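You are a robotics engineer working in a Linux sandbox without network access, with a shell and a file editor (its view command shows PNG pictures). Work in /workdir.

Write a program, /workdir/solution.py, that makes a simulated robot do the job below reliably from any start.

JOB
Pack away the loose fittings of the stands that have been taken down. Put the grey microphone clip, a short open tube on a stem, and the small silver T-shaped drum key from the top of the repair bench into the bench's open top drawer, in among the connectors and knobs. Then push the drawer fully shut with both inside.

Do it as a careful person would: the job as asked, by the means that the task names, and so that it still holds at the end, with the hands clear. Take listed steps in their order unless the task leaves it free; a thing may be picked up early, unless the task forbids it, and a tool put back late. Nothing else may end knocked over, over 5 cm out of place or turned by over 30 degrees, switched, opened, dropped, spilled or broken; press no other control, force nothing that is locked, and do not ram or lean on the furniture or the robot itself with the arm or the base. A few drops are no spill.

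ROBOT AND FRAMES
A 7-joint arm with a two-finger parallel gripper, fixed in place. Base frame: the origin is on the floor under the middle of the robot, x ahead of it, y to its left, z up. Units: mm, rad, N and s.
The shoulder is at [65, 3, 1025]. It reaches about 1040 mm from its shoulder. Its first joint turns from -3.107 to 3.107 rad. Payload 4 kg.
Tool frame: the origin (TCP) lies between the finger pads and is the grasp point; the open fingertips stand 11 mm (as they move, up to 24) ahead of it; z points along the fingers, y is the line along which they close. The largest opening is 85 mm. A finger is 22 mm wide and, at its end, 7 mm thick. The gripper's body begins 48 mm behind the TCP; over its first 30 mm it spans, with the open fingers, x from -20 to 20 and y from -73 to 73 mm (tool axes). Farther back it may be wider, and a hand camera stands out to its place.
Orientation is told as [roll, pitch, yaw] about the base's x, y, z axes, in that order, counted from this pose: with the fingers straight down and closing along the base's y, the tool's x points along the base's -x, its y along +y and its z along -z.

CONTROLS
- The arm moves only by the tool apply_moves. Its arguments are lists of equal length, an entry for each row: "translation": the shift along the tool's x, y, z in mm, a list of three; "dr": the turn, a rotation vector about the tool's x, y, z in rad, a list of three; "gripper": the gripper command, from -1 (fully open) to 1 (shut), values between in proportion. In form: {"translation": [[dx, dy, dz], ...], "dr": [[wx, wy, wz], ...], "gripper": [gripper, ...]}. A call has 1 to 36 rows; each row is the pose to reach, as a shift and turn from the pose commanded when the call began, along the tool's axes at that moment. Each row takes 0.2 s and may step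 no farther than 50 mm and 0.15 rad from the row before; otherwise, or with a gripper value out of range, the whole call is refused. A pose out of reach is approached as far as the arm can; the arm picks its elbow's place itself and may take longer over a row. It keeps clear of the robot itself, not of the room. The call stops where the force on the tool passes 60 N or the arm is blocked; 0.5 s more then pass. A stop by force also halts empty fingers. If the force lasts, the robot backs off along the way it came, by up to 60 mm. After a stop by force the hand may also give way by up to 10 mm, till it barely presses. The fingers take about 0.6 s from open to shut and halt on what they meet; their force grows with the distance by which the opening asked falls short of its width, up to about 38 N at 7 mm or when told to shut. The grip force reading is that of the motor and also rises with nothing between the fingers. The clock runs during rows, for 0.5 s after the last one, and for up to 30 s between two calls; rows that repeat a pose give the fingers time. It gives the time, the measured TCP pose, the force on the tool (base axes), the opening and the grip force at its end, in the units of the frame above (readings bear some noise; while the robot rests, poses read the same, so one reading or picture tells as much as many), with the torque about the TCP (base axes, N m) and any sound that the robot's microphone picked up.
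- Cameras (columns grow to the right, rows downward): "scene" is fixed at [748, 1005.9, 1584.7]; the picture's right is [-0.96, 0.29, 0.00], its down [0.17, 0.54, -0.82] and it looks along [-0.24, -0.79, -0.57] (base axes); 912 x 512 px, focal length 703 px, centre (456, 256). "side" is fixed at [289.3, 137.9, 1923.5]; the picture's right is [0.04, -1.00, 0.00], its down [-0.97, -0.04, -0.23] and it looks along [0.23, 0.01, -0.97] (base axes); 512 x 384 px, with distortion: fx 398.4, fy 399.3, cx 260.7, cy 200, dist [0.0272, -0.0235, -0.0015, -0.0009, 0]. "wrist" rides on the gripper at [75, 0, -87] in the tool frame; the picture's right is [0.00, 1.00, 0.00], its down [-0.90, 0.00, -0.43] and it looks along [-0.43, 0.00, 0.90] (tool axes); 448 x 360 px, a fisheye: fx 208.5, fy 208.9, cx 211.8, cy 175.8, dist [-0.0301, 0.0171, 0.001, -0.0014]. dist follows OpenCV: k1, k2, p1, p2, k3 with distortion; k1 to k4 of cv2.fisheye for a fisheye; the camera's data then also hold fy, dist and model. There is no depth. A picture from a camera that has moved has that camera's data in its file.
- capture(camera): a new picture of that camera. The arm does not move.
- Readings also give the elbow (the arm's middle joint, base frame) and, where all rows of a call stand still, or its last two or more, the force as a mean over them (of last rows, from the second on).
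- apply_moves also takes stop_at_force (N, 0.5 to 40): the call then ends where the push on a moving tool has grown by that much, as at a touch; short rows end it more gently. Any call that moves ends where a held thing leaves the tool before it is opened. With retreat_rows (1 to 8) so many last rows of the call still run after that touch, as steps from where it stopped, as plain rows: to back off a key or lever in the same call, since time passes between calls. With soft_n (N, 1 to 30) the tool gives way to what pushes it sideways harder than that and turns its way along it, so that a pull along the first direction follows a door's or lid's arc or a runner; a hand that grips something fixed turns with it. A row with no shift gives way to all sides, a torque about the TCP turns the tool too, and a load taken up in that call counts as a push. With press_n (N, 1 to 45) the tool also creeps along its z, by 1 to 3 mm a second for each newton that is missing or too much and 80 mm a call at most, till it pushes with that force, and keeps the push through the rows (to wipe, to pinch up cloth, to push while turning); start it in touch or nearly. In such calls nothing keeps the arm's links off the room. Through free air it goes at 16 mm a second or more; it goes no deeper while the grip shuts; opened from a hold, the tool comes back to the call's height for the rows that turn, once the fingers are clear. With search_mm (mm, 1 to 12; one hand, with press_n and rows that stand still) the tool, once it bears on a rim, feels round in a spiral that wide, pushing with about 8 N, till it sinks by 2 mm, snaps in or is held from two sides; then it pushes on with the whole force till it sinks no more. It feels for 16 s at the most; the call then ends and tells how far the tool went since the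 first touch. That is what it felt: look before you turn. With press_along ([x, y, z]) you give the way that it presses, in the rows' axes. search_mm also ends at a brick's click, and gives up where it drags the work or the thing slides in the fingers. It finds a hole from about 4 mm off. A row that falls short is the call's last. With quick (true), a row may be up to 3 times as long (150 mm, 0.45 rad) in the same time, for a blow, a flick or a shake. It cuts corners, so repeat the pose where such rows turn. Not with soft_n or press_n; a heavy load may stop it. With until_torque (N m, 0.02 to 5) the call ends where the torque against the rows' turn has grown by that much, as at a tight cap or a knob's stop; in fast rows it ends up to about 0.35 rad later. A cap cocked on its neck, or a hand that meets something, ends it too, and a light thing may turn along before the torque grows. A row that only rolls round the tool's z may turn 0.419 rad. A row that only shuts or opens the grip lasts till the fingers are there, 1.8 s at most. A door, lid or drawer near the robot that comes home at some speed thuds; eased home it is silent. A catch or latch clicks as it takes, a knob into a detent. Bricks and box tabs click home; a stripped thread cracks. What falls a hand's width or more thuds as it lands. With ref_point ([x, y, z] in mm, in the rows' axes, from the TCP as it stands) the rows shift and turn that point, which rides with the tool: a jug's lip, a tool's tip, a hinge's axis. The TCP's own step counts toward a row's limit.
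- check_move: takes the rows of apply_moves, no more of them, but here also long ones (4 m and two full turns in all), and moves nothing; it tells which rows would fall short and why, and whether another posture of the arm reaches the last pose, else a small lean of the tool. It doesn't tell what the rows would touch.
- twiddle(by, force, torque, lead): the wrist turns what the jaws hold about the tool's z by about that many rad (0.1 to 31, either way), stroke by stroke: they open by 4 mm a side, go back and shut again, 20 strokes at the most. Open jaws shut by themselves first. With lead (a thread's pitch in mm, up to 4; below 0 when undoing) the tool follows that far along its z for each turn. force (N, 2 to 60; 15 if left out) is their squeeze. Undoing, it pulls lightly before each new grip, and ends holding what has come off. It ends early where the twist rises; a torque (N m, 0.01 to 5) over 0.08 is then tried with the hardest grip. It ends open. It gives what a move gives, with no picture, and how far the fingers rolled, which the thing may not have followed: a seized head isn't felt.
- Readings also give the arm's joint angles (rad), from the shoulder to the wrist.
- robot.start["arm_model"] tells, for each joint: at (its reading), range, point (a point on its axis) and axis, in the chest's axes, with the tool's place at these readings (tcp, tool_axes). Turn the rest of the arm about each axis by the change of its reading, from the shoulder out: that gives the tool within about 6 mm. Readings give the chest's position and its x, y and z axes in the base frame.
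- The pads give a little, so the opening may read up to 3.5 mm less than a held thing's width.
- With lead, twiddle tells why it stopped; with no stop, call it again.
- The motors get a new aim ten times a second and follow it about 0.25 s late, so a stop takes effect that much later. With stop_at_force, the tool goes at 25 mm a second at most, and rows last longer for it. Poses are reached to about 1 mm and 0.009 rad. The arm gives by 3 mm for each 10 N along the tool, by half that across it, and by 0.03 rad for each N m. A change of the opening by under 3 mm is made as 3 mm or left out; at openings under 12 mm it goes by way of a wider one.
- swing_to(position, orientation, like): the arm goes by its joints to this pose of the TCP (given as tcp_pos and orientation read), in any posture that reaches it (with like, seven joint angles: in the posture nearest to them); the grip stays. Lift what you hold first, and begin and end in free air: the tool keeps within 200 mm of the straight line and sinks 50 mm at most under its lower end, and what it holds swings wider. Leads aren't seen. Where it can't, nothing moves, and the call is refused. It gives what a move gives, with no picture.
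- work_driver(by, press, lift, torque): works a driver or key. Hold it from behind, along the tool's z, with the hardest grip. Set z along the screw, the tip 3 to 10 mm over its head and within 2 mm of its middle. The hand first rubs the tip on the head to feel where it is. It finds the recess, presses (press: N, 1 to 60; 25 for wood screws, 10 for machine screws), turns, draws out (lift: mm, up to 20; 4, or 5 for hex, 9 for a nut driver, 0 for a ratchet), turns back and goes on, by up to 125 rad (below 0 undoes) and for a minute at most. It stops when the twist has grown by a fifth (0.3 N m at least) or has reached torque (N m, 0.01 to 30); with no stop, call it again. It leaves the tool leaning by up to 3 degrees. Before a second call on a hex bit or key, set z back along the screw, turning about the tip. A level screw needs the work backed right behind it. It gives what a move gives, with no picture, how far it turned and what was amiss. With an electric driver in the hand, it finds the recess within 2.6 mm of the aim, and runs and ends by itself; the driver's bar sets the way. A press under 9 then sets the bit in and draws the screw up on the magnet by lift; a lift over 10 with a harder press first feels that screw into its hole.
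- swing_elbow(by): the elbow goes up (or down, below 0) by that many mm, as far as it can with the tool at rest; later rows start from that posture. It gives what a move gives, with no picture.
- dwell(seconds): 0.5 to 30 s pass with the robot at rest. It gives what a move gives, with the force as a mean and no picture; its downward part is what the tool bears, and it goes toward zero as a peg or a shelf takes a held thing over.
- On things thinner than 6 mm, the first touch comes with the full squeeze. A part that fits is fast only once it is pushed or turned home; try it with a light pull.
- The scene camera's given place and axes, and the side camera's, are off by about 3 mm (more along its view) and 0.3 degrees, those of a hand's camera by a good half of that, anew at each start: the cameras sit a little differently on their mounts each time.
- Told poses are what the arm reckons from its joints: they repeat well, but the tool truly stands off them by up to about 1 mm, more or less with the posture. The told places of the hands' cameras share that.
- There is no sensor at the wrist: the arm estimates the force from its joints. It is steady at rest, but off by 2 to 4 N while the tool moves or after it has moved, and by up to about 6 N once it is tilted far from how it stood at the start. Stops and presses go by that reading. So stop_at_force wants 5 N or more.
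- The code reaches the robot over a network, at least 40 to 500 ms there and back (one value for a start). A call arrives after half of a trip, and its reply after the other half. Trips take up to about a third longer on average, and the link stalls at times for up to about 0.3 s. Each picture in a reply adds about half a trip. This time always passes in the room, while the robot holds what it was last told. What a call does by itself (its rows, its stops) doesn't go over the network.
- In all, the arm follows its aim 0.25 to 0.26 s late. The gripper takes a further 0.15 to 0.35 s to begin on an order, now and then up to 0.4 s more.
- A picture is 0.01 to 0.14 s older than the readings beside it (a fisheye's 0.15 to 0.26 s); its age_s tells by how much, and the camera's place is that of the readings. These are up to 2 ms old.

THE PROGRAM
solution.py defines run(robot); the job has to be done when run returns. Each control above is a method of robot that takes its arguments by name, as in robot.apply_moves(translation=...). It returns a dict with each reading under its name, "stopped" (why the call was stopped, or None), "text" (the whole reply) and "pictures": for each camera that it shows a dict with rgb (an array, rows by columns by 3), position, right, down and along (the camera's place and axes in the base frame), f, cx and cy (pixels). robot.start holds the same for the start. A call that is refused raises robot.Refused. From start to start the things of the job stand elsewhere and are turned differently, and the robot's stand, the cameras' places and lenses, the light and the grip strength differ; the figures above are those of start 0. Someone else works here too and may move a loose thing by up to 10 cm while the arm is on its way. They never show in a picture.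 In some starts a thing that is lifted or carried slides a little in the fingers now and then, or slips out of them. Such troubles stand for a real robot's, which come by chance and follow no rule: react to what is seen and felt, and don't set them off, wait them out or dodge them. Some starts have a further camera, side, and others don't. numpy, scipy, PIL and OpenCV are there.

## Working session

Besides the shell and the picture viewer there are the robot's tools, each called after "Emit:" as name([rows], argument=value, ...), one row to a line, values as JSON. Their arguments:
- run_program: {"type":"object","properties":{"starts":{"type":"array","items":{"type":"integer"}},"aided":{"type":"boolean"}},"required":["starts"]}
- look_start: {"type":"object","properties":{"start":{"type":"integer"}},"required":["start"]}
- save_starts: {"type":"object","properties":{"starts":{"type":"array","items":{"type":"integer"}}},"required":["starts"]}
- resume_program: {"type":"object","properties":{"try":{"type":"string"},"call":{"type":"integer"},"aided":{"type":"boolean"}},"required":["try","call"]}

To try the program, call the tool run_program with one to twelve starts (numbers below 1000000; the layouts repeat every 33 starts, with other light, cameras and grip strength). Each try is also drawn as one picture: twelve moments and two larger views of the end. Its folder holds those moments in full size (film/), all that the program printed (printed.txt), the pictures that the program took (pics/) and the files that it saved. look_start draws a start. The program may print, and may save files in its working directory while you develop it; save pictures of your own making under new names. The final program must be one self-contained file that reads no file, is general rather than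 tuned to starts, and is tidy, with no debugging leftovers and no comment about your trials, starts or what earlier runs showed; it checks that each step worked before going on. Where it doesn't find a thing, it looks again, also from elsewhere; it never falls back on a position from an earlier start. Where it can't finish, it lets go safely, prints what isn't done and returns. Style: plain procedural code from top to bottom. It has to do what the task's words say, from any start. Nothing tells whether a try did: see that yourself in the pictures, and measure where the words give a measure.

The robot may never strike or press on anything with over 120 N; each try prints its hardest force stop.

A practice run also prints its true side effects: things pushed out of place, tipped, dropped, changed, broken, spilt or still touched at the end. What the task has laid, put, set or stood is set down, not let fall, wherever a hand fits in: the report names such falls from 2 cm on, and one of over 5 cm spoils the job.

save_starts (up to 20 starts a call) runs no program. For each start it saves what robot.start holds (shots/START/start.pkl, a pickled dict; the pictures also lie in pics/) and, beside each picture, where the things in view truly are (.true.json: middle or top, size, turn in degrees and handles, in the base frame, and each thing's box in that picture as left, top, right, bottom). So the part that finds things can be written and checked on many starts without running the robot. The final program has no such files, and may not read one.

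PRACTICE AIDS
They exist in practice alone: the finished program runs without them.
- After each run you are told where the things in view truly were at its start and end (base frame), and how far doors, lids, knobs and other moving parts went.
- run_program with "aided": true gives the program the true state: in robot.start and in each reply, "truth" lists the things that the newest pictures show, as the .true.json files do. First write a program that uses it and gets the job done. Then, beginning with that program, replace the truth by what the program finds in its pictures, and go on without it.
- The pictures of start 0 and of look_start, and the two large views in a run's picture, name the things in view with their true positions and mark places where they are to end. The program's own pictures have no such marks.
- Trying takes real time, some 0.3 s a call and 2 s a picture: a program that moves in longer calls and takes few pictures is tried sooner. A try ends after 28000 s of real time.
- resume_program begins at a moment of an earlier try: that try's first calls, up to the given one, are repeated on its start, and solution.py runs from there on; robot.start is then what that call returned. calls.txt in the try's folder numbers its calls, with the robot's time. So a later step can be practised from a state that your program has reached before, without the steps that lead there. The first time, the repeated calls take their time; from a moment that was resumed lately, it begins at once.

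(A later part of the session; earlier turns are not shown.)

```bash
cd /workdir; cat > summ.py <<'E'
import pickle,json,os,sys,glob
for n in sorted(int(x) for x in os.listdir('shots')):
    s=pickle.load(open(f'shots/{n}/start.pkl','rb'))
    th={}
    for f in glob.glob(f'shots/{n}/pics/*.true.json'):
        for t in json.load(open(f))['things']:
            k=t['name']+('_top' if 'top' in t else '')
            th[k]=t
    print(n,list(s['pictures']),s['tcp_pos'],s['orientation'],s['chest position'], 'scene',s['pictures']['scene']['position'],s['pictures']['scene']['f'])
    for k,t in sorted(th.items()):
        print('    ',k,{a:b for a,b in t.items() if a not in('name','box')})
E
python3 summ.py
```

```text
0 ['scene', 'wrist', 'side'] [372.6, 55.9, 1191.8] [0.002, 0.0, -0.002] [0.0, -0.1, 1024.7] scene [ 748.  1005.9 1584.7] 703.4
     drum key {'centre': [723.0, 255.0, 905.0], 'size': [46.0, 42.0, 10.0], 'yaw': -98.0, 'tilt': 0, 'foot_top_z': [900.0, 910.0]}
     microphone clip {'centre': [743.0, 107.0, 931.0], 'size': [32.0, 40.0, 62.0], 'yaw': -47.0, 'tilt': 0, 'foot_top_z': [900.0, 961.0]}
     top bench drawer {'centre': [633.0, 280.0, 758.0], 'handles': [[398.0, 280.0, 797.0]], 'moves': 'slides', 'axis': [-1.0, 0.0, 0.0], 'now': 250.0, 'shut_open': [0.0, 400.0]}
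     top bench drawer_top {'top': [700.0, 280.0, 724.0], 'size': [420.0, 480.0], 'yaw': -90.0}
1 ['scene', 'wrist', 'side'] [348.6, 141.6, 1148.9] [0.0, 0.0, 0.0] [0.0, -0.0, 1024.9] scene [ 338.3 -323.3 1731. ] 703.4
     ceramic fuse {'centre': [685.0, 284.0, 903.0], 'size': [6.0, 6.0, 32.0], 'yaw': -79.0, 'tilt': 90, 'foot_top_z': [899.0, 907.0]}
     drum key {'centre': [797.0, 342.0, 905.0], 'size': [46.0, 42.0, 10.0], 'yaw': 28.0, 'tilt': 0, 'foot_top_z': [900.0, 910.0]}
     microphone clip {'centre': [605.0, 171.0, 931.0], 'size': [32.0, 40.0, 62.0], 'yaw': 158.0, 'tilt': 0, 'foot_top_z': [900.0, 961.0]}
     spare knob {'centre': [445.0, 270.0, 732.0], 'size': [22.0, 22.0, 17.0], 'yaw': -159.0, 'tilt': 0, 'foot_top_z': [724.0, 741.0]}
     top bench drawer {'centre': [533.0, 330.0, 758.0], 'handles': [[298.0, 330.0, 797.0]], 'moves': 'slides', 'axis': [-1.0, 0.0, 0.0], 'now': 250.0, 'shut_open': [0.0, 400.0]}
     top bench drawer_top {'top': [600.0, 330.0, 724.0], 'size': [420.0, 480.0], 'yaw': -90.0}
2 ['scene', 'wrist', 'side'] [371.6, -58.8, 1139.9] [0.0, 0.0, 0.0] [0.1, -0.1, 1024.8] scene [ 331.   806.6 1780.3] 703.4
     drum key {'centre': [602.0, 356.0, 905.0], 'size': [46.0, 42.0, 10.0], 'yaw': -87.0, 'tilt': 0, 'foot_top_z': [900.0, 910.0]}
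     microphone clip {'centre': [601.0, 37.0, 931.0], 'size': [32.0, 40.0, 62.0], 'yaw': 78.0, 'tilt': 0, 'foot_top_z': [900.0, 961.0]}
     spare knob {'centre': [400.0, 115.0, 732.0], 'size': [22.0, 22.0, 17.0], 'yaw': 125.0, 'tilt': 0, 'foot_top_z': [724.0, 741.0]}
     top bench drawer {'centre': [533.0, 280.0, 758.0], 'handles': [[298.0, 280.0, 797.0]], 'moves': 'slides', 'axis': [-1.0, 0.0, 0.0], 'now': 250.0, 'shut_open': [0.0, 400.0]}
     top bench drawer_top {'top': [600.0, 280.0, 724.0], 'size': [420.0, 480.0], 'yaw': -90.0}
3 ['scene', 'wrist', 'side'] [376.4, -9.4, 1151.6] [-0.002, -0.002, 0.0] [0.0, -0.1, 1024.9] scene [-319.5  597.5 1601.3] 669.8
     drum key {'centre': [751.0, 356.0, 905.0], 'size': [46.0, 42.0, 10.0], 'yaw': 22.0, 'tilt': 0, 'foot_top_z': [900.0, 910.0]}
     microphone clip {'centre': [634.0, 238.0, 931.0], 'size': [32.0, 40.0, 62.0], 'yaw': -152.0, 'tilt': 0, 'foot_top_z': [900.0, 961.0]}
     top bench drawer {'centre': [483.0, 380.0, 758.0], 'handles': [[248.0, 380.0, 797.0]], 'moves': 'slides', 'axis': [-1.0, 0.0, 0.0], 'now': 250.0, 'shut_open': [0.0, 400.0]}
     top bench drawer_top {'top': [550.0, 380.0, 724.0], 'size': [420.0, 480.0], 'yaw': -90.0}
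4 ['scene', 'wrist', 'side'] [369.2, -72.8, 1193.1] [-0.002, 0.0, 0.002] [-0.1, -0.1, 1024.8] scene [ 462.7  812.7 1784.1] 703.4
     drum key {'centre': [654.0, 300.0, 905.0], 'size': [46.0, 42.0, 10.0], 'yaw': 57.0, 'tilt': 0, 'foot_top_z': [900.0, 910.0]}
     microphone clip {'centre': [646.0, 99.0, 931.0], 'size': [32.0, 40.0, 62.0], 'yaw': -57.0, 'tilt': 0, 'foot_top_z': [900.0, 961.0]}
     top bench drawer {'centre': [583.0, 280.0, 758.0], 'handles': [[348.0, 280.0, 797.0]], 'moves': 'slides', 'axis': [-1.0, 0.0, 0.0], 'now': 250.0, 'shut_open': [0.0, 400.0]}
     top bench drawer_top {'top': [650.0, 280.0, 724.0], 'size': [420.0, 480.0], 'yaw': -90.0}
5 ['scene', 'wrist', 'side'] [429.5, 230.6, 1158.4] [0.002, 0.0, -0.002] [-0.0, -0.1, 1024.7] scene [ 397.8 -378.  1689.5] 703.4
     cable connector {'centre': [466.0, 318.0, 733.0], 'size': [61.0, 19.0, 19.0], 'yaw': 6.0, 'tilt': 18, 'foot_top_z': [721.0, 745.0]}
     ceramic fuse {'centre': [746.0, 202.0, 903.0], 'size': [6.0, 6.0, 32.0], 'yaw': -89.0, 'tilt': 90, 'foot_top_z': [899.0, 907.0]}
     drum key {'centre': [821.0, 262.0, 905.0], 'size': [46.0, 42.0, 10.0], 'yaw': -159.0, 'tilt': 0, 'foot_top_z': [900.0, 910.0]}
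     fuse checker power button {'centre': [758.0, 400.0, 927.0], 'handles': [[758.0, 400.0, 930.0]], 'moves': 'slides', 'axis': [0.0, 0.0, -1.0], 'now': -0.0, 'shut_open': [0.0, 2.0]}
     microphone clip {'centre': [708.0, 159.0, 931.0], 'size': [32.0, 40.0, 62.0], 'yaw': 45.0, 'tilt': 0, 'foot_top_z': [900.0, 961.0]}
     spare knob {'centre': [450.0, 150.0, 732.0], 'size': [22.0, 22.0, 17.0], 'yaw': -113.0, 'tilt': 0, 'foot_top_z': [724.0, 741.0]}
     top bench drawer {'centre': [583.0, 280.0, 758.0], 'handles': [[348.0, 280.0, 797.0]], 'moves': 'slides', 'axis': [-1.0, 0.0, 0.0], 'now': 250.0, 'shut_open': [0.0, 400.0]}
     top bench drawer_top {'top': [650.0, 280.0, 724.0], 'size': [420.0, 480.0], 'yaw': -90.0}
6 ['scene', 'wrist', 'side'] [428.0, 229.8, 1153.3] [0.0, -0.001, -0.002] [0.0, -0.0, 1024.9] scene [-267.1 1335.4 1809.2] 703.4
     bench rag {'centre': [569.0, 369.0, 902.0], 'corners': [[616.0, 424.0, 902.0], [516.0, 416.0, 902.0], [523.0, 317.0, 901.0], [623.0, 325.0, 909.0]], 'top_z': 909.0, 'own_corners': [[523.0, 317.0, 901.0], [527.0, 315.0, 902.0], [528.0, 318.0, 903.0], [524.0, 319.0, 905.0]], 'lies_open': 0.27}
     ceramic fuse {'centre': [486.0, 539.0, 903.0], 'size': [6.0, 6.0, 32.0], 'yaw': 90.0, 'tilt': 90, 'foot_top_z': [899.0, 907.0]}
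     drum key {'centre': [614.0, 521.0, 905.0], 'size': [46.0, 42.0, 10.0], 'yaw': -12.0, 'tilt': 0, 'foot_top_z': [900.0, 910.0]}
     label printer power button {'centre': [730.0, 490.0, 973.0], 'handles': [[730.0, 490.0, 975.0]], 'moves': 'slides', 'axis': [0.0, 0.0, -1.0], 'now': -0.0, 'shut_open': [0.0, 2.0]}
     label printer print button {'centre': [730.0, 415.0, 973.0], 'handles': [[730.0, 415.0, 975.0]], 'moves': 'slides', 'axis': [0.0, 0.0, -1.0], 'now': -0.0, 'shut_open': [0.0, 2.0]}
     microphone clip {'centre': [502.0, 291.0, 931.0], 'size': [32.0, 40.0, 62.0], 'yaw': 93.0, 'tilt': 0, 'foot_top_z': [900.0, 961.0]}
     microwave door {'centre': [646.0, -34.0, 993.0], 'handles': [[594.0, -179.0, 993.0]], 'moves': 'turns', 'axis': [0.0, 0.0, -1.0], 'pivot': [632.0, 138.0, 987.0], 'now': 0.0, 'shut_open': [0.0, 100.0]}
     top bench drawer {'centre': [333.0, 530.0, 758.0], 'handles': [[98.0, 530.0, 797.0]], 'moves': 'slides', 'axis': [-1.0, 0.0, 0.0], 'now': 250.0, 'shut_open': [0.0, 400.0]}
     top bench drawer_top {'top': [400.0, 530.0, 724.0], 'size': [420.0, 480.0], 'yaw': -90.0}
7 ['scene', 'wrist', 'side'] [205.1, 315.2, 1117.8] [0.0, 0.0, 0.0] [-0.0, 0.0, 1024.7] scene [ 321.2 1027.7 1636.3] 703.4
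     cable connector {'centre': [416.0, 408.0, 733.0], 'size': [61.0, 19.0, 19.0], 'yaw': 7.0, 'tilt': 18, 'foot_top_z': [721.0, 745.0]}
     drum key {'centre': [631.0, 330.0, 905.0], 'size': [46.0, 42.0, 10.0], 'yaw': -170.0, 'tilt': 0, 'foot_top_z': [900.0, 910.0]}
     microphone clip {'centre': [759.0, 277.0, 931.0], 'size': [32.0, 40.0, 62.0], 'yaw': 93.0, 'tilt': 0, 'foot_top_z': [900.0, 961.0]}
     spare knob {'centre': [400.0, 200.0, 732.0], 'size': [22.0, 22.0, 17.0], 'yaw': -113.0, 'tilt': 0, 'foot_top_z': [724.0, 741.0]}
     top bench drawer {'centre': [533.0, 330.0, 758.0], 'handles': [[298.0, 330.0, 797.0]], 'moves': 'slides', 'axis': [-1.0, 0.0, 0.0], 'now': 250.0, 'shut_open': [0.0, 400.0]}
     top bench drawer_top {'top': [600.0, 330.0, 724.0], 'size': [420.0, 480.0], 'yaw': -90.0}
8 ['scene', 'wrist', 'side'] [400.6, 202.6, 1142.5] [0.0, 0.0, 0.0] [-0.0, -0.0, 1025.0] scene [-238.6  698.8 1518.5] 690.3
     cable connector {'centre': [416.0, 278.0, 733.0], 'size': [61.0, 19.0, 19.0], 'yaw': 6.0, 'tilt': 18, 'foot_top_z': [721.0, 745.0]}
     ceramic fuse {'centre': [695.0, 255.0, 903.0], 'size': [6.0, 6.0, 32.0], 'yaw': 76.0, 'tilt': 90, 'foot_top_z': [899.0, 907.0]}
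     drum key {'centre': [602.0, 110.0, 905.0], 'size': [46.0, 42.0, 10.0], 'yaw': -15.0, 'tilt': 0, 'foot_top_z': [900.0, 910.0]}
     microphone clip {'centre': [802.0, 217.0, 931.0], 'size': [32.0, 40.0, 62.0], 'yaw': -113.0, 'tilt': 0, 'foot_top_z': [900.0, 961.0]}
     spare knob {'centre': [400.0, 115.0, 732.0], 'size': [22.0, 22.0, 17.0], 'yaw': 125.0, 'tilt': 0, 'foot_top_z': [724.0, 741.0]}
     top bench drawer {'centre': [533.0, 280.0, 758.0], 'handles': [[298.0, 280.0, 797.0]], 'moves': 'slides', 'axis': [-1.0, 0.0, 0.0], 'now': 250.0, 'shut_open': [0.0, 400.0]}
     top bench drawer_top {'top': [600.0, 280.0, 724.0], 'size': [420.0, 480.0], 'yaw': -90.0}
9 ['scene', 'wrist', 'side'] [375.4, 29.1, 1192.2] [0.0, 0.0, -0.002] [-0.0, -0.0, 1024.9] scene [-118.2  715.3 1592.5] 693.9
     drum key {'centre': [699.0, 120.0, 905.0], 'size': [46.0, 42.0, 10.0], 'yaw': 42.0, 'tilt': 0, 'foot_top_z': [900.0, 910.0]}
     microphone clip {'centre': [659.0, 40.0, 931.0], 'size': [32.0, 40.0, 62.0], 'yaw': 54.0, 'tilt': 0, 'foot_top_z': [900.0, 961.0]}
     top bench drawer {'centre': [583.0, 280.0, 758.0], 'handles': [[348.0, 280.0, 797.0]], 'moves': 'slides', 'axis': [-1.0, 0.0, 0.0], 'now': 250.0, 'shut_open': [0.0, 400.0]}
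     top bench drawer_top {'top': [650.0, 280.0, 724.0], 'size': [420.0, 480.0], 'yaw': -90.0}
10 ['scene', 'wrist', 'side'] [80.3, 367.2, 1113.6] [0.0, -0.002, 0.0] [0.2, -0.1, 1024.9] scene [-440.7  790.3 1671.7] 703.4
     cable connector {'centre': [69.0, 519.0, 733.0], 'size': [61.0, 19.0, 19.0], 'yaw': 51.0, 'tilt': 18, 'foot_top_z': [721.0, 745.0]}
     drum key {'centre': [208.0, 642.0, 905.0], 'size': [46.0, 42.0, 10.0], 'yaw': -57.0, 'tilt': 0, 'foot_top_z': [900.0, 910.0]}
     microphone clip {'centre': [279.0, 615.0, 931.0], 'size': [32.0, 40.0, 62.0], 'yaw': 113.0, 'tilt': 0, 'foot_top_z': [900.0, 961.0]}
     spare knob {'centre': [216.0, 477.0, 732.0], 'size': [22.0, 22.0, 17.0], 'yaw': 46.0, 'tilt': 0, 'foot_top_z': [724.0, 741.0]}
     top bench drawer {'centre': [179.0, 575.0, 758.0], 'handles': [[13.0, 409.0, 797.0]], 'moves': 'slides', 'axis': [-0.71, -0.71, 0.0], 'now': 250.0, 'shut_open': [0.0, 400.0]}
     top bench drawer_top {'top': [226.0, 622.0, 724.0], 'size': [420.0, 480.0], 'yaw': -45.0}
11 ['scene', 'wrist', 'side'] [374.5, -37.4, 1207.8] [-0.002, -0.002, -0.002] [-0.1, -0.0, 1024.7] scene [ 445.3 1019.2 1525.7] 703.4
     drum key {'centre': [644.0, 278.0, 905.0], 'size': [46.0, 42.0, 10.0], 'yaw': 23.0, 'tilt': 0, 'foot_top_z': [900.0, 910.0]}
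     microphone clip {'centre': [652.0, 110.0, 931.0], 'size': [32.0, 40.0, 62.0], 'yaw': 18.0, 'tilt': 0, 'foot_top_z': [900.0, 961.0]}
     top bench drawer {'centre': [583.0, 230.0, 758.0], 'handles': [[348.0, 230.0, 797.0]], 'moves': 'slides', 'axis': [-1.0, 0.0, 0.0], 'now': 250.0, 'shut_open': [0.0, 400.0]}
     top bench drawer_top {'top': [650.0, 230.0, 724.0], 'size': [420.0, 480.0], 'yaw': -90.0}
12 ['scene', 'wrist', 'side'] [418.1, 190.9, 1103.5] [-0.002, 0.0, 0.0] [0.1, -0.1, 1024.9] scene [ -92.8  850.5 1435. ] 703.4
     cable connector {'centre': [466.0, 278.0, 733.0], 'size': [61.0, 19.0, 19.0], 'yaw': 6.0, 'tilt': 18, 'foot_top_z': [721.0, 745.0]}
     ceramic fuse {'centre': [736.0, 289.0, 903.0], 'size': [6.0, 6.0, 32.0], 'yaw': 90.0, 'tilt': 90, 'foot_top_z': [899.0, 907.0]}
     drum key {'centre': [805.0, 271.0, 905.0], 'size': [46.0, 42.0, 10.0], 'yaw': -6.0, 'tilt': 0, 'foot_top_z': [900.0, 910.0]}
     microphone clip {'centre': [667.0, 335.0, 931.0], 'size': [32.0, 40.0, 62.0], 'yaw': -74.0, 'tilt': 0, 'foot_top_z': [900.0, 961.0]}
     spare knob {'centre': [495.0, 115.0, 732.0], 'size': [22.0, 22.0, 17.0], 'yaw': -175.0, 'tilt': 0, 'foot_top_z': [724.0, 741.0]}
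     top bench drawer {'centre': [583.0, 280.0, 758.0], 'handles': [[348.0, 280.0, 797.0]], 'moves': 'slides', 'axis': [-1.0, 0.0, 0.0], 'now': 250.0, 'shut_open': [0.0, 400.0]}
     top bench drawer_top {'top': [650.0, 280.0, 724.0], 'size': [420.0, 480.0], 'yaw': -90.0}
13 ['scene', 'wrist', 'side'] [459.4, -10.3, 1117.3] [0.0, 0.0, 0.0] [0.1, 0.0, 1024.9] scene [  88.7  976.4 1576.4] 703.4
     bench rag {'centre': [769.0, 169.0, 902.0], 'corners': [[816.0, 224.0, 902.0], [716.0, 216.0, 902.0], [723.0, 117.0, 901.0], [823.0, 125.0, 909.0]], 'top_z': 909.0, 'own_corners': [[723.0, 117.0, 901.0], [727.0, 115.0, 902.0], [728.0, 118.0, 903.0], [724.0, 119.0, 905.0]], 'lies_open': 0.27}
     ceramic fuse {'centre': [695.0, 305.0, 903.0], 'size': [6.0, 6.0, 32.0], 'yaw': 76.0, 'tilt': 90, 'foot_top_z': [899.0, 907.0]}
     drum key {'centre': [595.0, 264.0, 905.0], 'size': [46.0, 42.0, 10.0], 'yaw': 127.0, 'tilt': 0, 'foot_top_z': [900.0, 910.0]}
     microphone clip {'centre': [692.0, 142.0, 931.0], 'size': [32.0, 40.0, 62.0], 'yaw': -24.0, 'tilt': 0, 'foot_top_z': [900.0, 961.0]}
     spare knob {'centre': [535.0, 200.0, 732.0], 'size': [22.0, 22.0, 17.0], 'yaw': 166.0, 'tilt': 0, 'foot_top_z': [724.0, 741.0]}
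     top bench drawer {'centre': [533.0, 330.0, 758.0], 'handles': [[298.0, 330.0, 797.0]], 'moves': 'slides', 'axis': [-1.0, 0.0, 0.0], 'now': 250.0, 'shut_open': [0.0, 400.0]}
     top bench drawer_top {'top': [600.0, 330.0, 724.0], 'size': [420.0, 480.0], 'yaw': -90.0}
14 ['scene', 'wrist', 'side'] [391.0, 167.5, 1117.7] [0.002, 0.0, 0.0] [0.2, 0.0, 1024.7] scene [ 467.1 -505.1 1697.3] 703.4
     cable connector {'centre': [466.0, 268.0, 733.0], 'size': [61.0, 19.0, 19.0], 'yaw': 6.0, 'tilt': 18, 'foot_top_z': [721.0, 745.0]}
     ceramic fuse {'centre': [736.0, 239.0, 903.0], 'size': [6.0, 6.0, 32.0], 'yaw': 90.0, 'tilt': 90, 'foot_top_z': [899.0, 907.0]}
     drum key {'centre': [825.0, 219.0, 905.0], 'size': [46.0, 42.0, 10.0], 'yaw': -74.0, 'tilt': 0, 'foot_top_z': [900.0, 910.0]}
     microphone clip {'centre': [682.0, -5.0, 931.0], 'size': [32.0, 40.0, 62.0], 'yaw': -112.0, 'tilt': 0, 'foot_top_z': [900.0, 961.0]}
     spare knob {'centre': [495.0, 65.0, 732.0], 'size': [22.0, 22.0, 17.0], 'yaw': -175.0, 'tilt': 0, 'foot_top_z': [724.0, 741.0]}
     top bench drawer {'centre': [583.0, 230.0, 758.0], 'handles': [[348.0, 230.0, 797.0]], 'moves': 'slides', 'axis': [-1.0, 0.0, 0.0], 'now': 250.0, 'shut_open': [0.0, 400.0]}
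     top bench drawer_top {'top': [650.0, 230.0, 724.0], 'size': [420.0, 480.0], 'yaw': -90.0}
15 ['scene', 'wrist', 'side'] [-50.2, 372.9, 1117.7] [0.0, 0.0, 0.0] [-0.0, -0.0, 1024.8] scene [ 463.2 1286.9 1525.1] 703.4
     drum key {'centre': [394.0, 451.0, 905.0], 'size': [46.0, 42.0, 10.0], 'yaw': 150.0, 'tilt': 0, 'foot_top_z': [900.0, 910.0]}
     microphone clip {'centre': [566.0, 554.0, 931.0], 'size': [32.0, 40.0, 62.0], 'yaw': 85.0, 'tilt': 0, 'foot_top_z': [900.0, 961.0]}
     spare knob {'centre': [150.0, 485.0, 732.0], 'size': [22.0, 22.0, 17.0], 'yaw': 35.0, 'tilt': 0, 'foot_top_z': [724.0, 741.0]}
     top bench drawer {'centre': [283.0, 580.0, 758.0], 'handles': [[48.0, 580.0, 797.0]], 'moves': 'slides', 'axis': [-1.0, 0.0, 0.0], 'now': 250.0, 'shut_open': [0.0, 400.0]}
     top bench drawer_top {'top': [350.0, 580.0, 724.0], 'size': [420.0, 480.0], 'yaw': -90.0}
16 ['scene', 'wrist', 'side'] [439.6, 134.5, 1139.3] [0.0, 0.0, 0.0] [0.0, -0.2, 1024.8] scene [ 405.1 -374.3 1754.7] 703.4
     ceramic fuse {'centre': [736.0, 289.0, 903.0], 'size': [6.0, 6.0, 32.0], 'yaw': 90.0, 'tilt': 90, 'foot_top_z': [899.0, 907.0]}
     drum key {'centre': [863.0, 239.0, 905.0], 'size': [46.0, 42.0, 10.0], 'yaw': -137.0, 'tilt': 0, 'foot_top_z': [900.0, 910.0]}
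     microphone clip {'centre': [669.0, 66.0, 931.0], 'size': [32.0, 40.0, 62.0], 'yaw': 16.0, 'tilt': 0, 'foot_top_z': [900.0, 961.0]}
     spare knob {'centre': [540.0, 150.0, 732.0], 'size': [22.0, 22.0, 17.0], 'yaw': 179.0, 'tilt': 0, 'foot_top_z': [724.0, 741.0]}
     top bench drawer {'centre': [583.0, 280.0, 758.0], 'handles': [[348.0, 280.0, 797.0]], 'moves': 'slides', 'axis': [-1.0, 0.0, 0.0], 'now': 250.0, 'shut_open': [0.0, 400.0]}
     top bench drawer_top {'top': [650.0, 280.0, 724.0], 'size': [420.0, 480.0], 'yaw': -90.0}
17 ['scene', 'wrist', 'side'] [364.0, 95.3, 1146.5] [-0.002, -0.002, 0.0] [-0.0, -0.0, 1024.7] scene [-188.3  687.9 1560. ] 676.1
     drum key {'centre': [643.0, 311.0, 905.0], 'size': [46.0, 42.0, 10.0], 'yaw': -16.0, 'tilt': 0, 'foot_top_z': [900.0, 910.0]}
     microphone clip {'centre': [732.0, 131.0, 931.0], 'size': [32.0, 40.0, 62.0], 'yaw': -106.0, 'tilt': 0, 'foot_top_z': [900.0, 961.0]}
     spare knob {'centre': [495.0, 200.0, 732.0], 'size': [22.0, 22.0, 17.0], 'yaw': -28.0, 'tilt': 0, 'foot_top_z': [724.0, 741.0]}
     top bench drawer {'centre': [583.0, 330.0, 758.0], 'handles': [[348.0, 330.0, 797.0]], 'moves': 'slides', 'axis': [-1.0, 0.0, 0.0], 'now': 250.0, 'shut_open': [0.0, 400.0]}
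     top bench drawer_top {'top': [650.0, 330.0, 724.0], 'size': [420.0, 480.0], 'yaw': -90.0}
18 ['scene', 'wrist', 'side'] [375.7, -22.5, 1154.7] [0.0, -0.002, 0.0] [-0.1, -0.0, 1024.8] scene [-268.1  522.3 1564. ] 703.4
     ceramic fuse {'centre': [685.0, 184.0, 903.0], 'size': [6.0, 6.0, 32.0], 'yaw': -79.0, 'tilt': 90, 'foot_top_z': [899.0, 907.0]}
     drum key {'centre': [767.0, 195.0, 905.0], 'size': [46.0, 42.0, 10.0], 'yaw': 8.0, 'tilt': 0, 'foot_top_z': [900.0, 910.0]}
     microphone clip {'centre': [588.0, 323.0, 931.0], 'size': [32.0, 40.0, 62.0], 'yaw': 161.0, 'tilt': 0, 'foot_top_z': [900.0, 961.0]}
     spare knob {'centre': [490.0, 65.0, 732.0], 'size': [22.0, 22.0, 17.0], 'yaw': 97.0, 'tilt': 0, 'foot_top_z': [724.0, 741.0]}
     top bench drawer {'centre': [533.0, 230.0, 758.0], 'handles': [[298.0, 230.0, 797.0]], 'moves': 'slides', 'axis': [-1.0, 0.0, 0.0], 'now': 250.0, 'shut_open': [0.0, 400.0]}
     top bench drawer_top {'top': [600.0, 230.0, 724.0], 'size': [420.0, 480.0], 'yaw': -90.0}
19 ['scene', 'wrist', 'side'] [306.9, 286.3, 1126.2] [0.0, 0.0, 0.0] [-0.1, -0.0, 1024.9] scene [ -17.1  864.3 1506.4] 703.4
     cable connector {'centre': [466.0, 438.0, 733.0], 'size': [61.0, 19.0, 19.0], 'yaw': 7.0, 'tilt': 18, 'foot_top_z': [721.0, 745.0]}
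     drum key {'centre': [814.0, 231.0, 905.0], 'size': [46.0, 42.0, 10.0], 'yaw': -144.0, 'tilt': 0, 'foot_top_z': [900.0, 910.0]}
     microphone clip {'centre': [661.0, 248.0, 931.0], 'size': [32.0, 40.0, 62.0], 'yaw': 122.0, 'tilt': 0, 'foot_top_z': [900.0, 961.0]}
     spare knob {'centre': [495.0, 185.0, 732.0], 'size': [22.0, 22.0, 17.0], 'yaw': 179.0, 'tilt': 0, 'foot_top_z': [724.0, 741.0]}
     top bench drawer {'centre': [583.0, 280.0, 758.0], 'handles': [[348.0, 280.0, 797.0]], 'moves': 'slides', 'axis': [-1.0, 0.0, 0.0], 'now': 250.0, 'shut_open': [0.0, 400.0]}
     top bench drawer_top {'top': [650.0, 280.0, 724.0], 'size': [420.0, 480.0], 'yaw': -90.0}
20 ['scene', 'wrist', 'side'] [217.5, 306.9, 1169.3] [0.0, 0.0, 0.0] [0.0, -0.1, 1024.9] scene [ 458.3  881.8 1741.3] 703.4
     drum key {'centre': [628.0, 359.0, 905.0], 'size': [46.0, 42.0, 10.0], 'yaw': 46.0, 'tilt': 0, 'foot_top_z': [900.0, 910.0]}
     microphone clip {'centre': [748.0, 243.0, 931.0], 'size': [32.0, 40.0, 62.0], 'yaw': -176.0, 'tilt': 0, 'foot_top_z': [900.0, 961.0]}
     top bench drawer {'centre': [533.0, 280.0, 758.0], 'handles': [[298.0, 280.0, 797.0]], 'moves': 'slides', 'axis': [-1.0, 0.0, 0.0], 'now': 250.0, 'shut_open': [0.0, 400.0]}
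     top bench drawer_top {'top': [600.0, 280.0, 724.0], 'size': [420.0, 480.0], 'yaw': -90.0}
21 ['scene', 'wrist', 'side'] [396.8, 226.5, 1156.4] [0.0, 0.0, -0.001] [-0.1, -0.0, 1025.0] scene [ -74.3  795.  1640.4] 703.4
     ceramic fuse {'centre': [686.0, 339.0, 903.0], 'size': [6.0, 6.0, 32.0], 'yaw': 90.0, 'tilt': 90, 'foot_top_z': [899.0, 907.0]}
     drum key {'centre': [604.0, 264.0, 905.0], 'size': [46.0, 42.0, 10.0], 'yaw': -108.0, 'tilt': 0, 'foot_top_z': [900.0, 910.0]}
     microphone clip {'centre': [650.0, 159.0, 931.0], 'size': [32.0, 40.0, 62.0], 'yaw': -121.0, 'tilt': 0, 'foot_top_z': [900.0, 961.0]}
     spare knob {'centre': [445.0, 165.0, 732.0], 'size': [22.0, 22.0, 17.0], 'yaw': -175.0, 'tilt': 0, 'foot_top_z': [724.0, 741.0]}
     top bench drawer {'centre': [533.0, 330.0, 758.0], 'handles': [[298.0, 330.0, 797.0]], 'moves': 'slides', 'axis': [-1.0, 0.0, 0.0], 'now': 250.0, 'shut_open': [0.0, 400.0]}
     top bench drawer_top {'top': [600.0, 330.0, 724.0], 'size': [420.0, 480.0], 'yaw': -90.0}
22 ['scene', 'wrist', 'side'] [432.9, 154.6, 1171.4] [0.0, 0.0, 0.0] [0.0, 0.1, 1024.8] scene [-145.4  577.8 1651.1] 646.6
     ceramic fuse {'centre': [736.0, 339.0, 903.0], 'size': [6.0, 6.0, 32.0], 'yaw': 90.0, 'tilt': 90, 'foot_top_z': [899.0, 907.0]}
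     drum key {'centre': [660.0, 351.0, 905.0], 'size': [46.0, 42.0, 10.0], 'yaw': 109.0, 'tilt': 0, 'foot_top_z': [900.0, 910.0]}
     microphone clip {'centre': [798.0, 301.0, 931.0], 'size': [32.0, 40.0, 62.0], 'yaw': -177.0, 'tilt': 0, 'foot_top_z': [900.0, 961.0]}
     spare knob {'centre': [450.0, 235.0, 732.0], 'size': [22.0, 22.0, 17.0], 'yaw': 35.0, 'tilt': 0, 'foot_top_z': [724.0, 741.0]}
     top bench drawer {'centre': [583.0, 330.0, 758.0], 'handles': [[348.0, 330.0, 797.0]], 'moves': 'slides', 'axis': [-1.0, 0.0, 0.0], 'now': 250.0, 'shut_open': [0.0, 400.0]}
     top bench drawer_top {'top': [650.0, 330.0, 724.0], 'size': [420.0, 480.0], 'yaw': -90.0}
23 ['scene', 'wrist', 'side'] [439.2, -136.2, 1118.1] [0.0, -0.002, 0.0] [-0.0, -0.2, 1024.8] scene [ 733.7 -382.7 1806.1] 703.4
     drum key {'centre': [670.0, 316.0, 905.0], 'size': [46.0, 42.0, 10.0], 'yaw': -21.0, 'tilt': 0, 'foot_top_z': [900.0, 910.0]}
     microphone clip {'centre': [639.0, 75.0, 931.0], 'size': [32.0, 40.0, 62.0], 'yaw': -44.0, 'tilt': 0, 'foot_top_z': [900.0, 961.0]}
     spare knob {'centre': [540.0, 65.0, 732.0], 'size': [22.0, 22.0, 17.0], 'yaw': 97.0, 'tilt': 0, 'foot_top_z': [724.0, 741.0]}
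     top bench drawer {'centre': [583.0, 230.0, 758.0], 'handles': [[348.0, 230.0, 797.0]], 'moves': 'slides', 'axis': [-1.0, 0.0, 0.0], 'now': 250.0, 'shut_open': [0.0, 400.0]}
     top bench drawer_top {'top': [650.0, 230.0, 724.0], 'size': [420.0, 480.0], 'yaw': -90.0}
24 ['scene', 'wrist', 'side'] [462.0, 54.2, 1117.9] [0.0, -0.002, 0.0] [0.2, 0.0, 1024.9] scene [-474.6  758.  1756.6] 703.4
     bench rag {'centre': [769.0, 69.0, 902.0], 'corners': [[816.0, 124.0, 902.0], [716.0, 116.0, 902.0], [723.0, 17.0, 901.0], [823.0, 25.0, 909.0]], 'top_z': 909.0, 'own_corners': [[723.0, 17.0, 901.0], [727.0, 15.0, 902.0], [728.0, 18.0, 903.0], [724.0, 19.0, 905.0]], 'lies_open': 0.27}
     ceramic fuse {'centre': [686.0, 239.0, 903.0], 'size': [6.0, 6.0, 32.0], 'yaw': 90.0, 'tilt': 90, 'foot_top_z': [899.0, 907.0]}
     drum key {'centre': [818.0, 215.0, 905.0], 'size': [46.0, 42.0, 10.0], 'yaw': 115.0, 'tilt': 0, 'foot_top_z': [900.0, 910.0]}
     microphone clip {'centre': [602.0, 119.0, 931.0], 'size': [32.0, 40.0, 62.0], 'yaw': -86.0, 'tilt': 0, 'foot_top_z': [900.0, 961.0]}
     spare knob {'centre': [445.0, 135.0, 732.0], 'size': [22.0, 22.0, 17.0], 'yaw': 179.0, 'tilt': 0, 'foot_top_z': [724.0, 741.0]}
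     top bench drawer {'centre': [533.0, 230.0, 758.0], 'handles': [[298.0, 230.0, 797.0]], 'moves': 'slides', 'axis': [-1.0, 0.0, 0.0], 'now': 250.0, 'shut_open': [0.0, 400.0]}
     top bench drawer_top {'top': [600.0, 230.0, 724.0], 'size': [420.0, 480.0], 'yaw': -90.0}
25 ['scene', 'wrist', 'side'] [185.1, 327.1, 1117.7] [0.0, 0.0, 0.0] [0.1, 0.0, 1024.9] scene [-159.4  748.3 1510.5] 703.4
     drum key {'centre': [670.0, 278.0, 905.0], 'size': [46.0, 42.0, 10.0], 'yaw': 121.0, 'tilt': 0, 'foot_top_z': [900.0, 910.0]}
     microphone clip {'centre': [661.0, 81.0, 931.0], 'size': [32.0, 40.0, 62.0], 'yaw': -158.0, 'tilt': 0, 'foot_top_z': [900.0, 961.0]}
     top bench drawer {'centre': [583.0, 280.0, 758.0], 'handles': [[348.0, 280.0, 797.0]], 'moves': 'slides', 'axis': [-1.0, 0.0, 0.0], 'now': 250.0, 'shut_open': [0.0, 400.0]}
     top bench drawer_top {'top': [650.0, 280.0, 724.0], 'size': [420.0, 480.0], 'yaw': -90.0}
26 ['scene', 'wrist', 'side'] [391.7, 240.6, 1117.5] [0.0, 0.0, 0.0] [0.0, -0.0, 1024.7] scene [ 257.7 -608.9 1530.9] 703.4
     cable connector {'centre': [546.0, 273.0, 733.0], 'size': [61.0, 19.0, 19.0], 'yaw': -3.0, 'tilt': 18, 'foot_top_z': [721.0, 745.0]}
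     ceramic fuse {'centre': [735.0, 184.0, 903.0], 'size': [6.0, 6.0, 32.0], 'yaw': -79.0, 'tilt': 90, 'foot_top_z': [899.0, 907.0]}
     drum key {'centre': [675.0, 216.0, 905.0], 'size': [46.0, 42.0, 10.0], 'yaw': 172.0, 'tilt': 0, 'foot_top_z': [900.0, 910.0]}
     microphone clip {'centre': [725.0, -7.0, 931.0], 'size': [32.0, 40.0, 62.0], 'yaw': 88.0, 'tilt': 0, 'foot_top_z': [900.0, 961.0]}
     spare knob {'centre': [495.0, 135.0, 732.0], 'size': [22.0, 22.0, 17.0], 'yaw': 179.0, 'tilt': 0, 'foot_top_z': [724.0, 741.0]}
     top bench drawer {'centre': [583.0, 230.0, 758.0], 'handles': [[348.0, 230.0, 797.0]], 'moves': 'slides', 'axis': [-1.0, 0.0, 0.0], 'now': 250.0, 'shut_open': [0.0, 400.0]}
     top bench drawer_top {'top': [650.0, 230.0, 724.0], 'size': [420.0, 480.0], 'yaw': -90.0}
27 ['scene', 'wrist', 'side'] [373.8, 43.2, 1177.4] [0.002, 0.0, 0.002] [0.2, 0.0, 1024.9] scene [ 588.4 -370.5 1780.6] 703.4
     drum key {'centre': [807.0, 237.0, 905.0], 'size': [46.0, 42.0, 10.0], 'yaw': 113.0, 'tilt': 0, 'foot_top_z': [900.0, 910.0]}
     microphone clip {'centre': [656.0, 37.0, 931.0], 'size': [32.0, 40.0, 62.0], 'yaw': -4.0, 'tilt': 0, 'foot_top_z': [900.0, 961.0]}
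     top bench drawer {'centre': [583.0, 280.0, 758.0], 'handles': [[348.0, 280.0, 797.0]], 'moves': 'slides', 'axis': [-1.0, 0.0, 0.0], 'now': 250.0, 'shut_open': [0.0, 400.0]}
     top bench drawer_top {'top': [650.0, 280.0, 724.0], 'size': [420.0, 480.0], 'yaw': -90.0}
28 ['scene', 'wrist', 'side'] [285.2, 245.6, 1140.0] [0.0, 0.0, 0.0] [0.2, 0.1, 1024.9] scene [ 789.6  818.3 1754.8] 703.4
     drum key {'centre': [735.0, 355.0, 905.0], 'size': [46.0, 42.0, 10.0], 'yaw': -128.0, 'tilt': 0, 'foot_top_z': [900.0, 910.0]}
     microphone clip {'centre': [775.0, 151.0, 931.0], 'size': [32.0, 40.0, 62.0], 'yaw': -26.0, 'tilt': 0, 'foot_top_z': [900.0, 961.0]}
     top bench drawer {'centre': [633.0, 280.0, 758.0], 'handles': [[398.0, 280.0, 797.0]], 'moves': 'slides', 'axis': [-1.0, 0.0, 0.0], 'now': 250.0, 'shut_open': [0.0, 400.0]}
     top bench drawer_top {'top': [700.0, 280.0, 724.0], 'size': [420.0, 480.0], 'yaw': -90.0}
29 ['scene', 'wrist', 'side'] [295.3, -233.3, 1194.7] [0.0, 0.0, 0.002] [-0.1, -0.0, 1024.8] scene [ 954.9  581.3 1640.1] 703.4
     bench rag {'centre': [593.0, -212.0, 902.0], 'corners': [[665.0, -206.0, 902.0], [589.0, -141.0, 902.0], [523.0, -217.0, 901.0], [600.0, -281.0, 909.0]], 'top_z': 909.0, 'own_corners': [[523.0, -217.0, 901.0], [525.0, -221.0, 902.0], [528.0, -219.0, 903.0], [526.0, -216.0, 905.0]], 'lies_open': 0.27}
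     ceramic fuse {'centre': [599.0, -102.0, 903.0], 'size': [6.0, 6.0, 32.0], 'yaw': -134.0, 'tilt': 90, 'foot_top_z': [899.0, 907.0]}
     drum key {'centre': [715.0, -132.0, 905.0], 'size': [46.0, 42.0, 10.0], 'yaw': 88.0, 'tilt': 0, 'foot_top_z': [900.0, 910.0]}
     microphone clip {'centre': [496.0, -77.0, 931.0], 'size': [32.0, 40.0, 62.0], 'yaw': -133.0, 'tilt': 0, 'foot_top_z': [900.0, 961.0]}
     microwave door {'centre': [362.0, -551.0, 993.0], 'handles': [[223.0, -617.0, 993.0]], 'moves': 'turns', 'axis': [0.0, 0.0, -1.0], 'pivot': [474.0, -420.0, 987.0], 'now': 0.0, 'shut_open': [0.0, 100.0]}
     top bench drawer {'centre': [540.0, 68.0, 758.0], 'handles': [[373.0, 235.0, 797.0]], 'moves': 'slides', 'axis': [-0.71, 0.71, 0.0], 'now': 250.0, 'shut_open': [0.0, 400.0]}
30 ['scene', 'wrist', 'side'] [171.2, 334.9, 1143.5] [0.0, 0.0, 0.0] [-0.1, -0.3, 1024.8] scene [ 571.2 -330.5 1779.3] 703.4
     drum key {'centre': [655.0, 214.0, 905.0], 'size': [46.0, 42.0, 10.0], 'yaw': -173.0, 'tilt': 0, 'foot_top_z': [900.0, 910.0]}
     microphone clip {'centre': [730.0, 90.0, 931.0], 'size': [32.0, 40.0, 62.0], 'yaw': -80.0, 'tilt': 0, 'foot_top_z': [900.0, 961.0]}
     top bench drawer {'centre': [583.0, 280.0, 758.0], 'handles': [[348.0, 280.0, 797.0]], 'moves': 'slides', 'axis': [-1.0, 0.0, 0.0], 'now': 250.0, 'shut_open': [0.0, 400.0]}
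     top bench drawer_top {'top': [650.0, 280.0, 724.0], 'size': [420.0, 480.0], 'yaw': -90.0}
31 ['scene', 'wrist', 'side'] [251.7, 279.2, 1150.5] [0.0, 0.0, 0.0] [0.1, 0.1, 1024.8] scene [ 531.1 -487.2 1576.3] 703.4
     drum key {'centre': [824.0, 247.0, 905.0], 'size': [46.0, 42.0, 10.0], 'yaw': 141.0, 'tilt': 0, 'foot_top_z': [900.0, 910.0]}
     microphone clip {'centre': [712.0, 158.0, 931.0], 'size': [32.0, 40.0, 62.0], 'yaw': -62.0, 'tilt': 0, 'foot_top_z': [900.0, 961.0]}
     top bench drawer {'centre': [583.0, 280.0, 758.0], 'handles': [[348.0, 280.0, 797.0]], 'moves': 'slides', 'axis': [-1.0, 0.0, 0.0], 'now': 250.0, 'shut_open': [0.0, 400.0]}
     top bench drawer_top {'top': [650.0, 280.0, 724.0], 'size': [420.0, 480.0], 'yaw': -90.0}
32 ['scene', 'wrist', 'side'] [339.5, 162.3, 1199.1] [0.0, 0.0, 0.0] [0.0, -0.0, 1024.8] scene [ 284.8 -596.4 1445.6] 611.0
     drum key {'centre': [667.0, 118.0, 905.0], 'size': [46.0, 42.0, 10.0], 'yaw': -148.0, 'tilt': 0, 'foot_top_z': [900.0, 910.0]}
     microphone clip {'centre': [821.0, 200.0, 931.0], 'size': [32.0, 40.0, 62.0], 'yaw': -78.0, 'tilt': 0, 'foot_top_z': [900.0, 961.0]}
     top bench drawer {'centre': [583.0, 230.0, 758.0], 'handles': [[348.0, 230.0, 797.0]], 'moves': 'slides', 'axis': [-1.0, 0.0, 0.0], 'now': 250.0, 'shut_open': [0.0, 400.0]}
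     top bench drawer_top {'top': [650.0, 230.0, 724.0], 'size': [420.0, 480.0], 'yaw': -90.0}
```

```bash
cd /workdir; mkdir -p v; cat > mont.py <<'E'
import sys,cv2,numpy as np
def mont(ims,cols,labels=None):
    h=max(i.shape[0] for i in ims); w=max(i.shape[1] for i in ims)
    rows=(len(ims)+cols-1)//cols
    o=np.zeros((rows*h,cols*w,3),np.uint8)
    for k,i in enumerate(ims):
        i=i.copy()
        if labels: cv2.putText(i,str(labels[k]),(4,16),0,0.55,(0,255,255),2)
        o[k//cols*h:k//cols*h+i.shape[0],k%cols*w:k%cols*w+i.shape[1]]=i
    return o
E
python3 -c "
from mont import *
for a in range(3):
    ns=list(range(a*12,min(33,a*12+12)))
    cv2.imwrite(f'v/side{a}.png',mont([cv2.imread(f'shots/{n}/pics/000_side.png') for n in ns],4,ns))
    cv2.imwrite(f'v/wrist{a}.png',mont([cv2.imread(f'shots/{n}/pics/000_wrist.png') for n in ns],4,ns))
    cv2.imwrite(f'v/scene{a}.png',mont([cv2.resize(cv2.imread(f'shots/{n}/pics/000_scene.png'),None,fx=.7,fy=.7,interpolation=cv2.INTER_AREA) for n in ns],3,ns))
"
```

```text
(no output)
```

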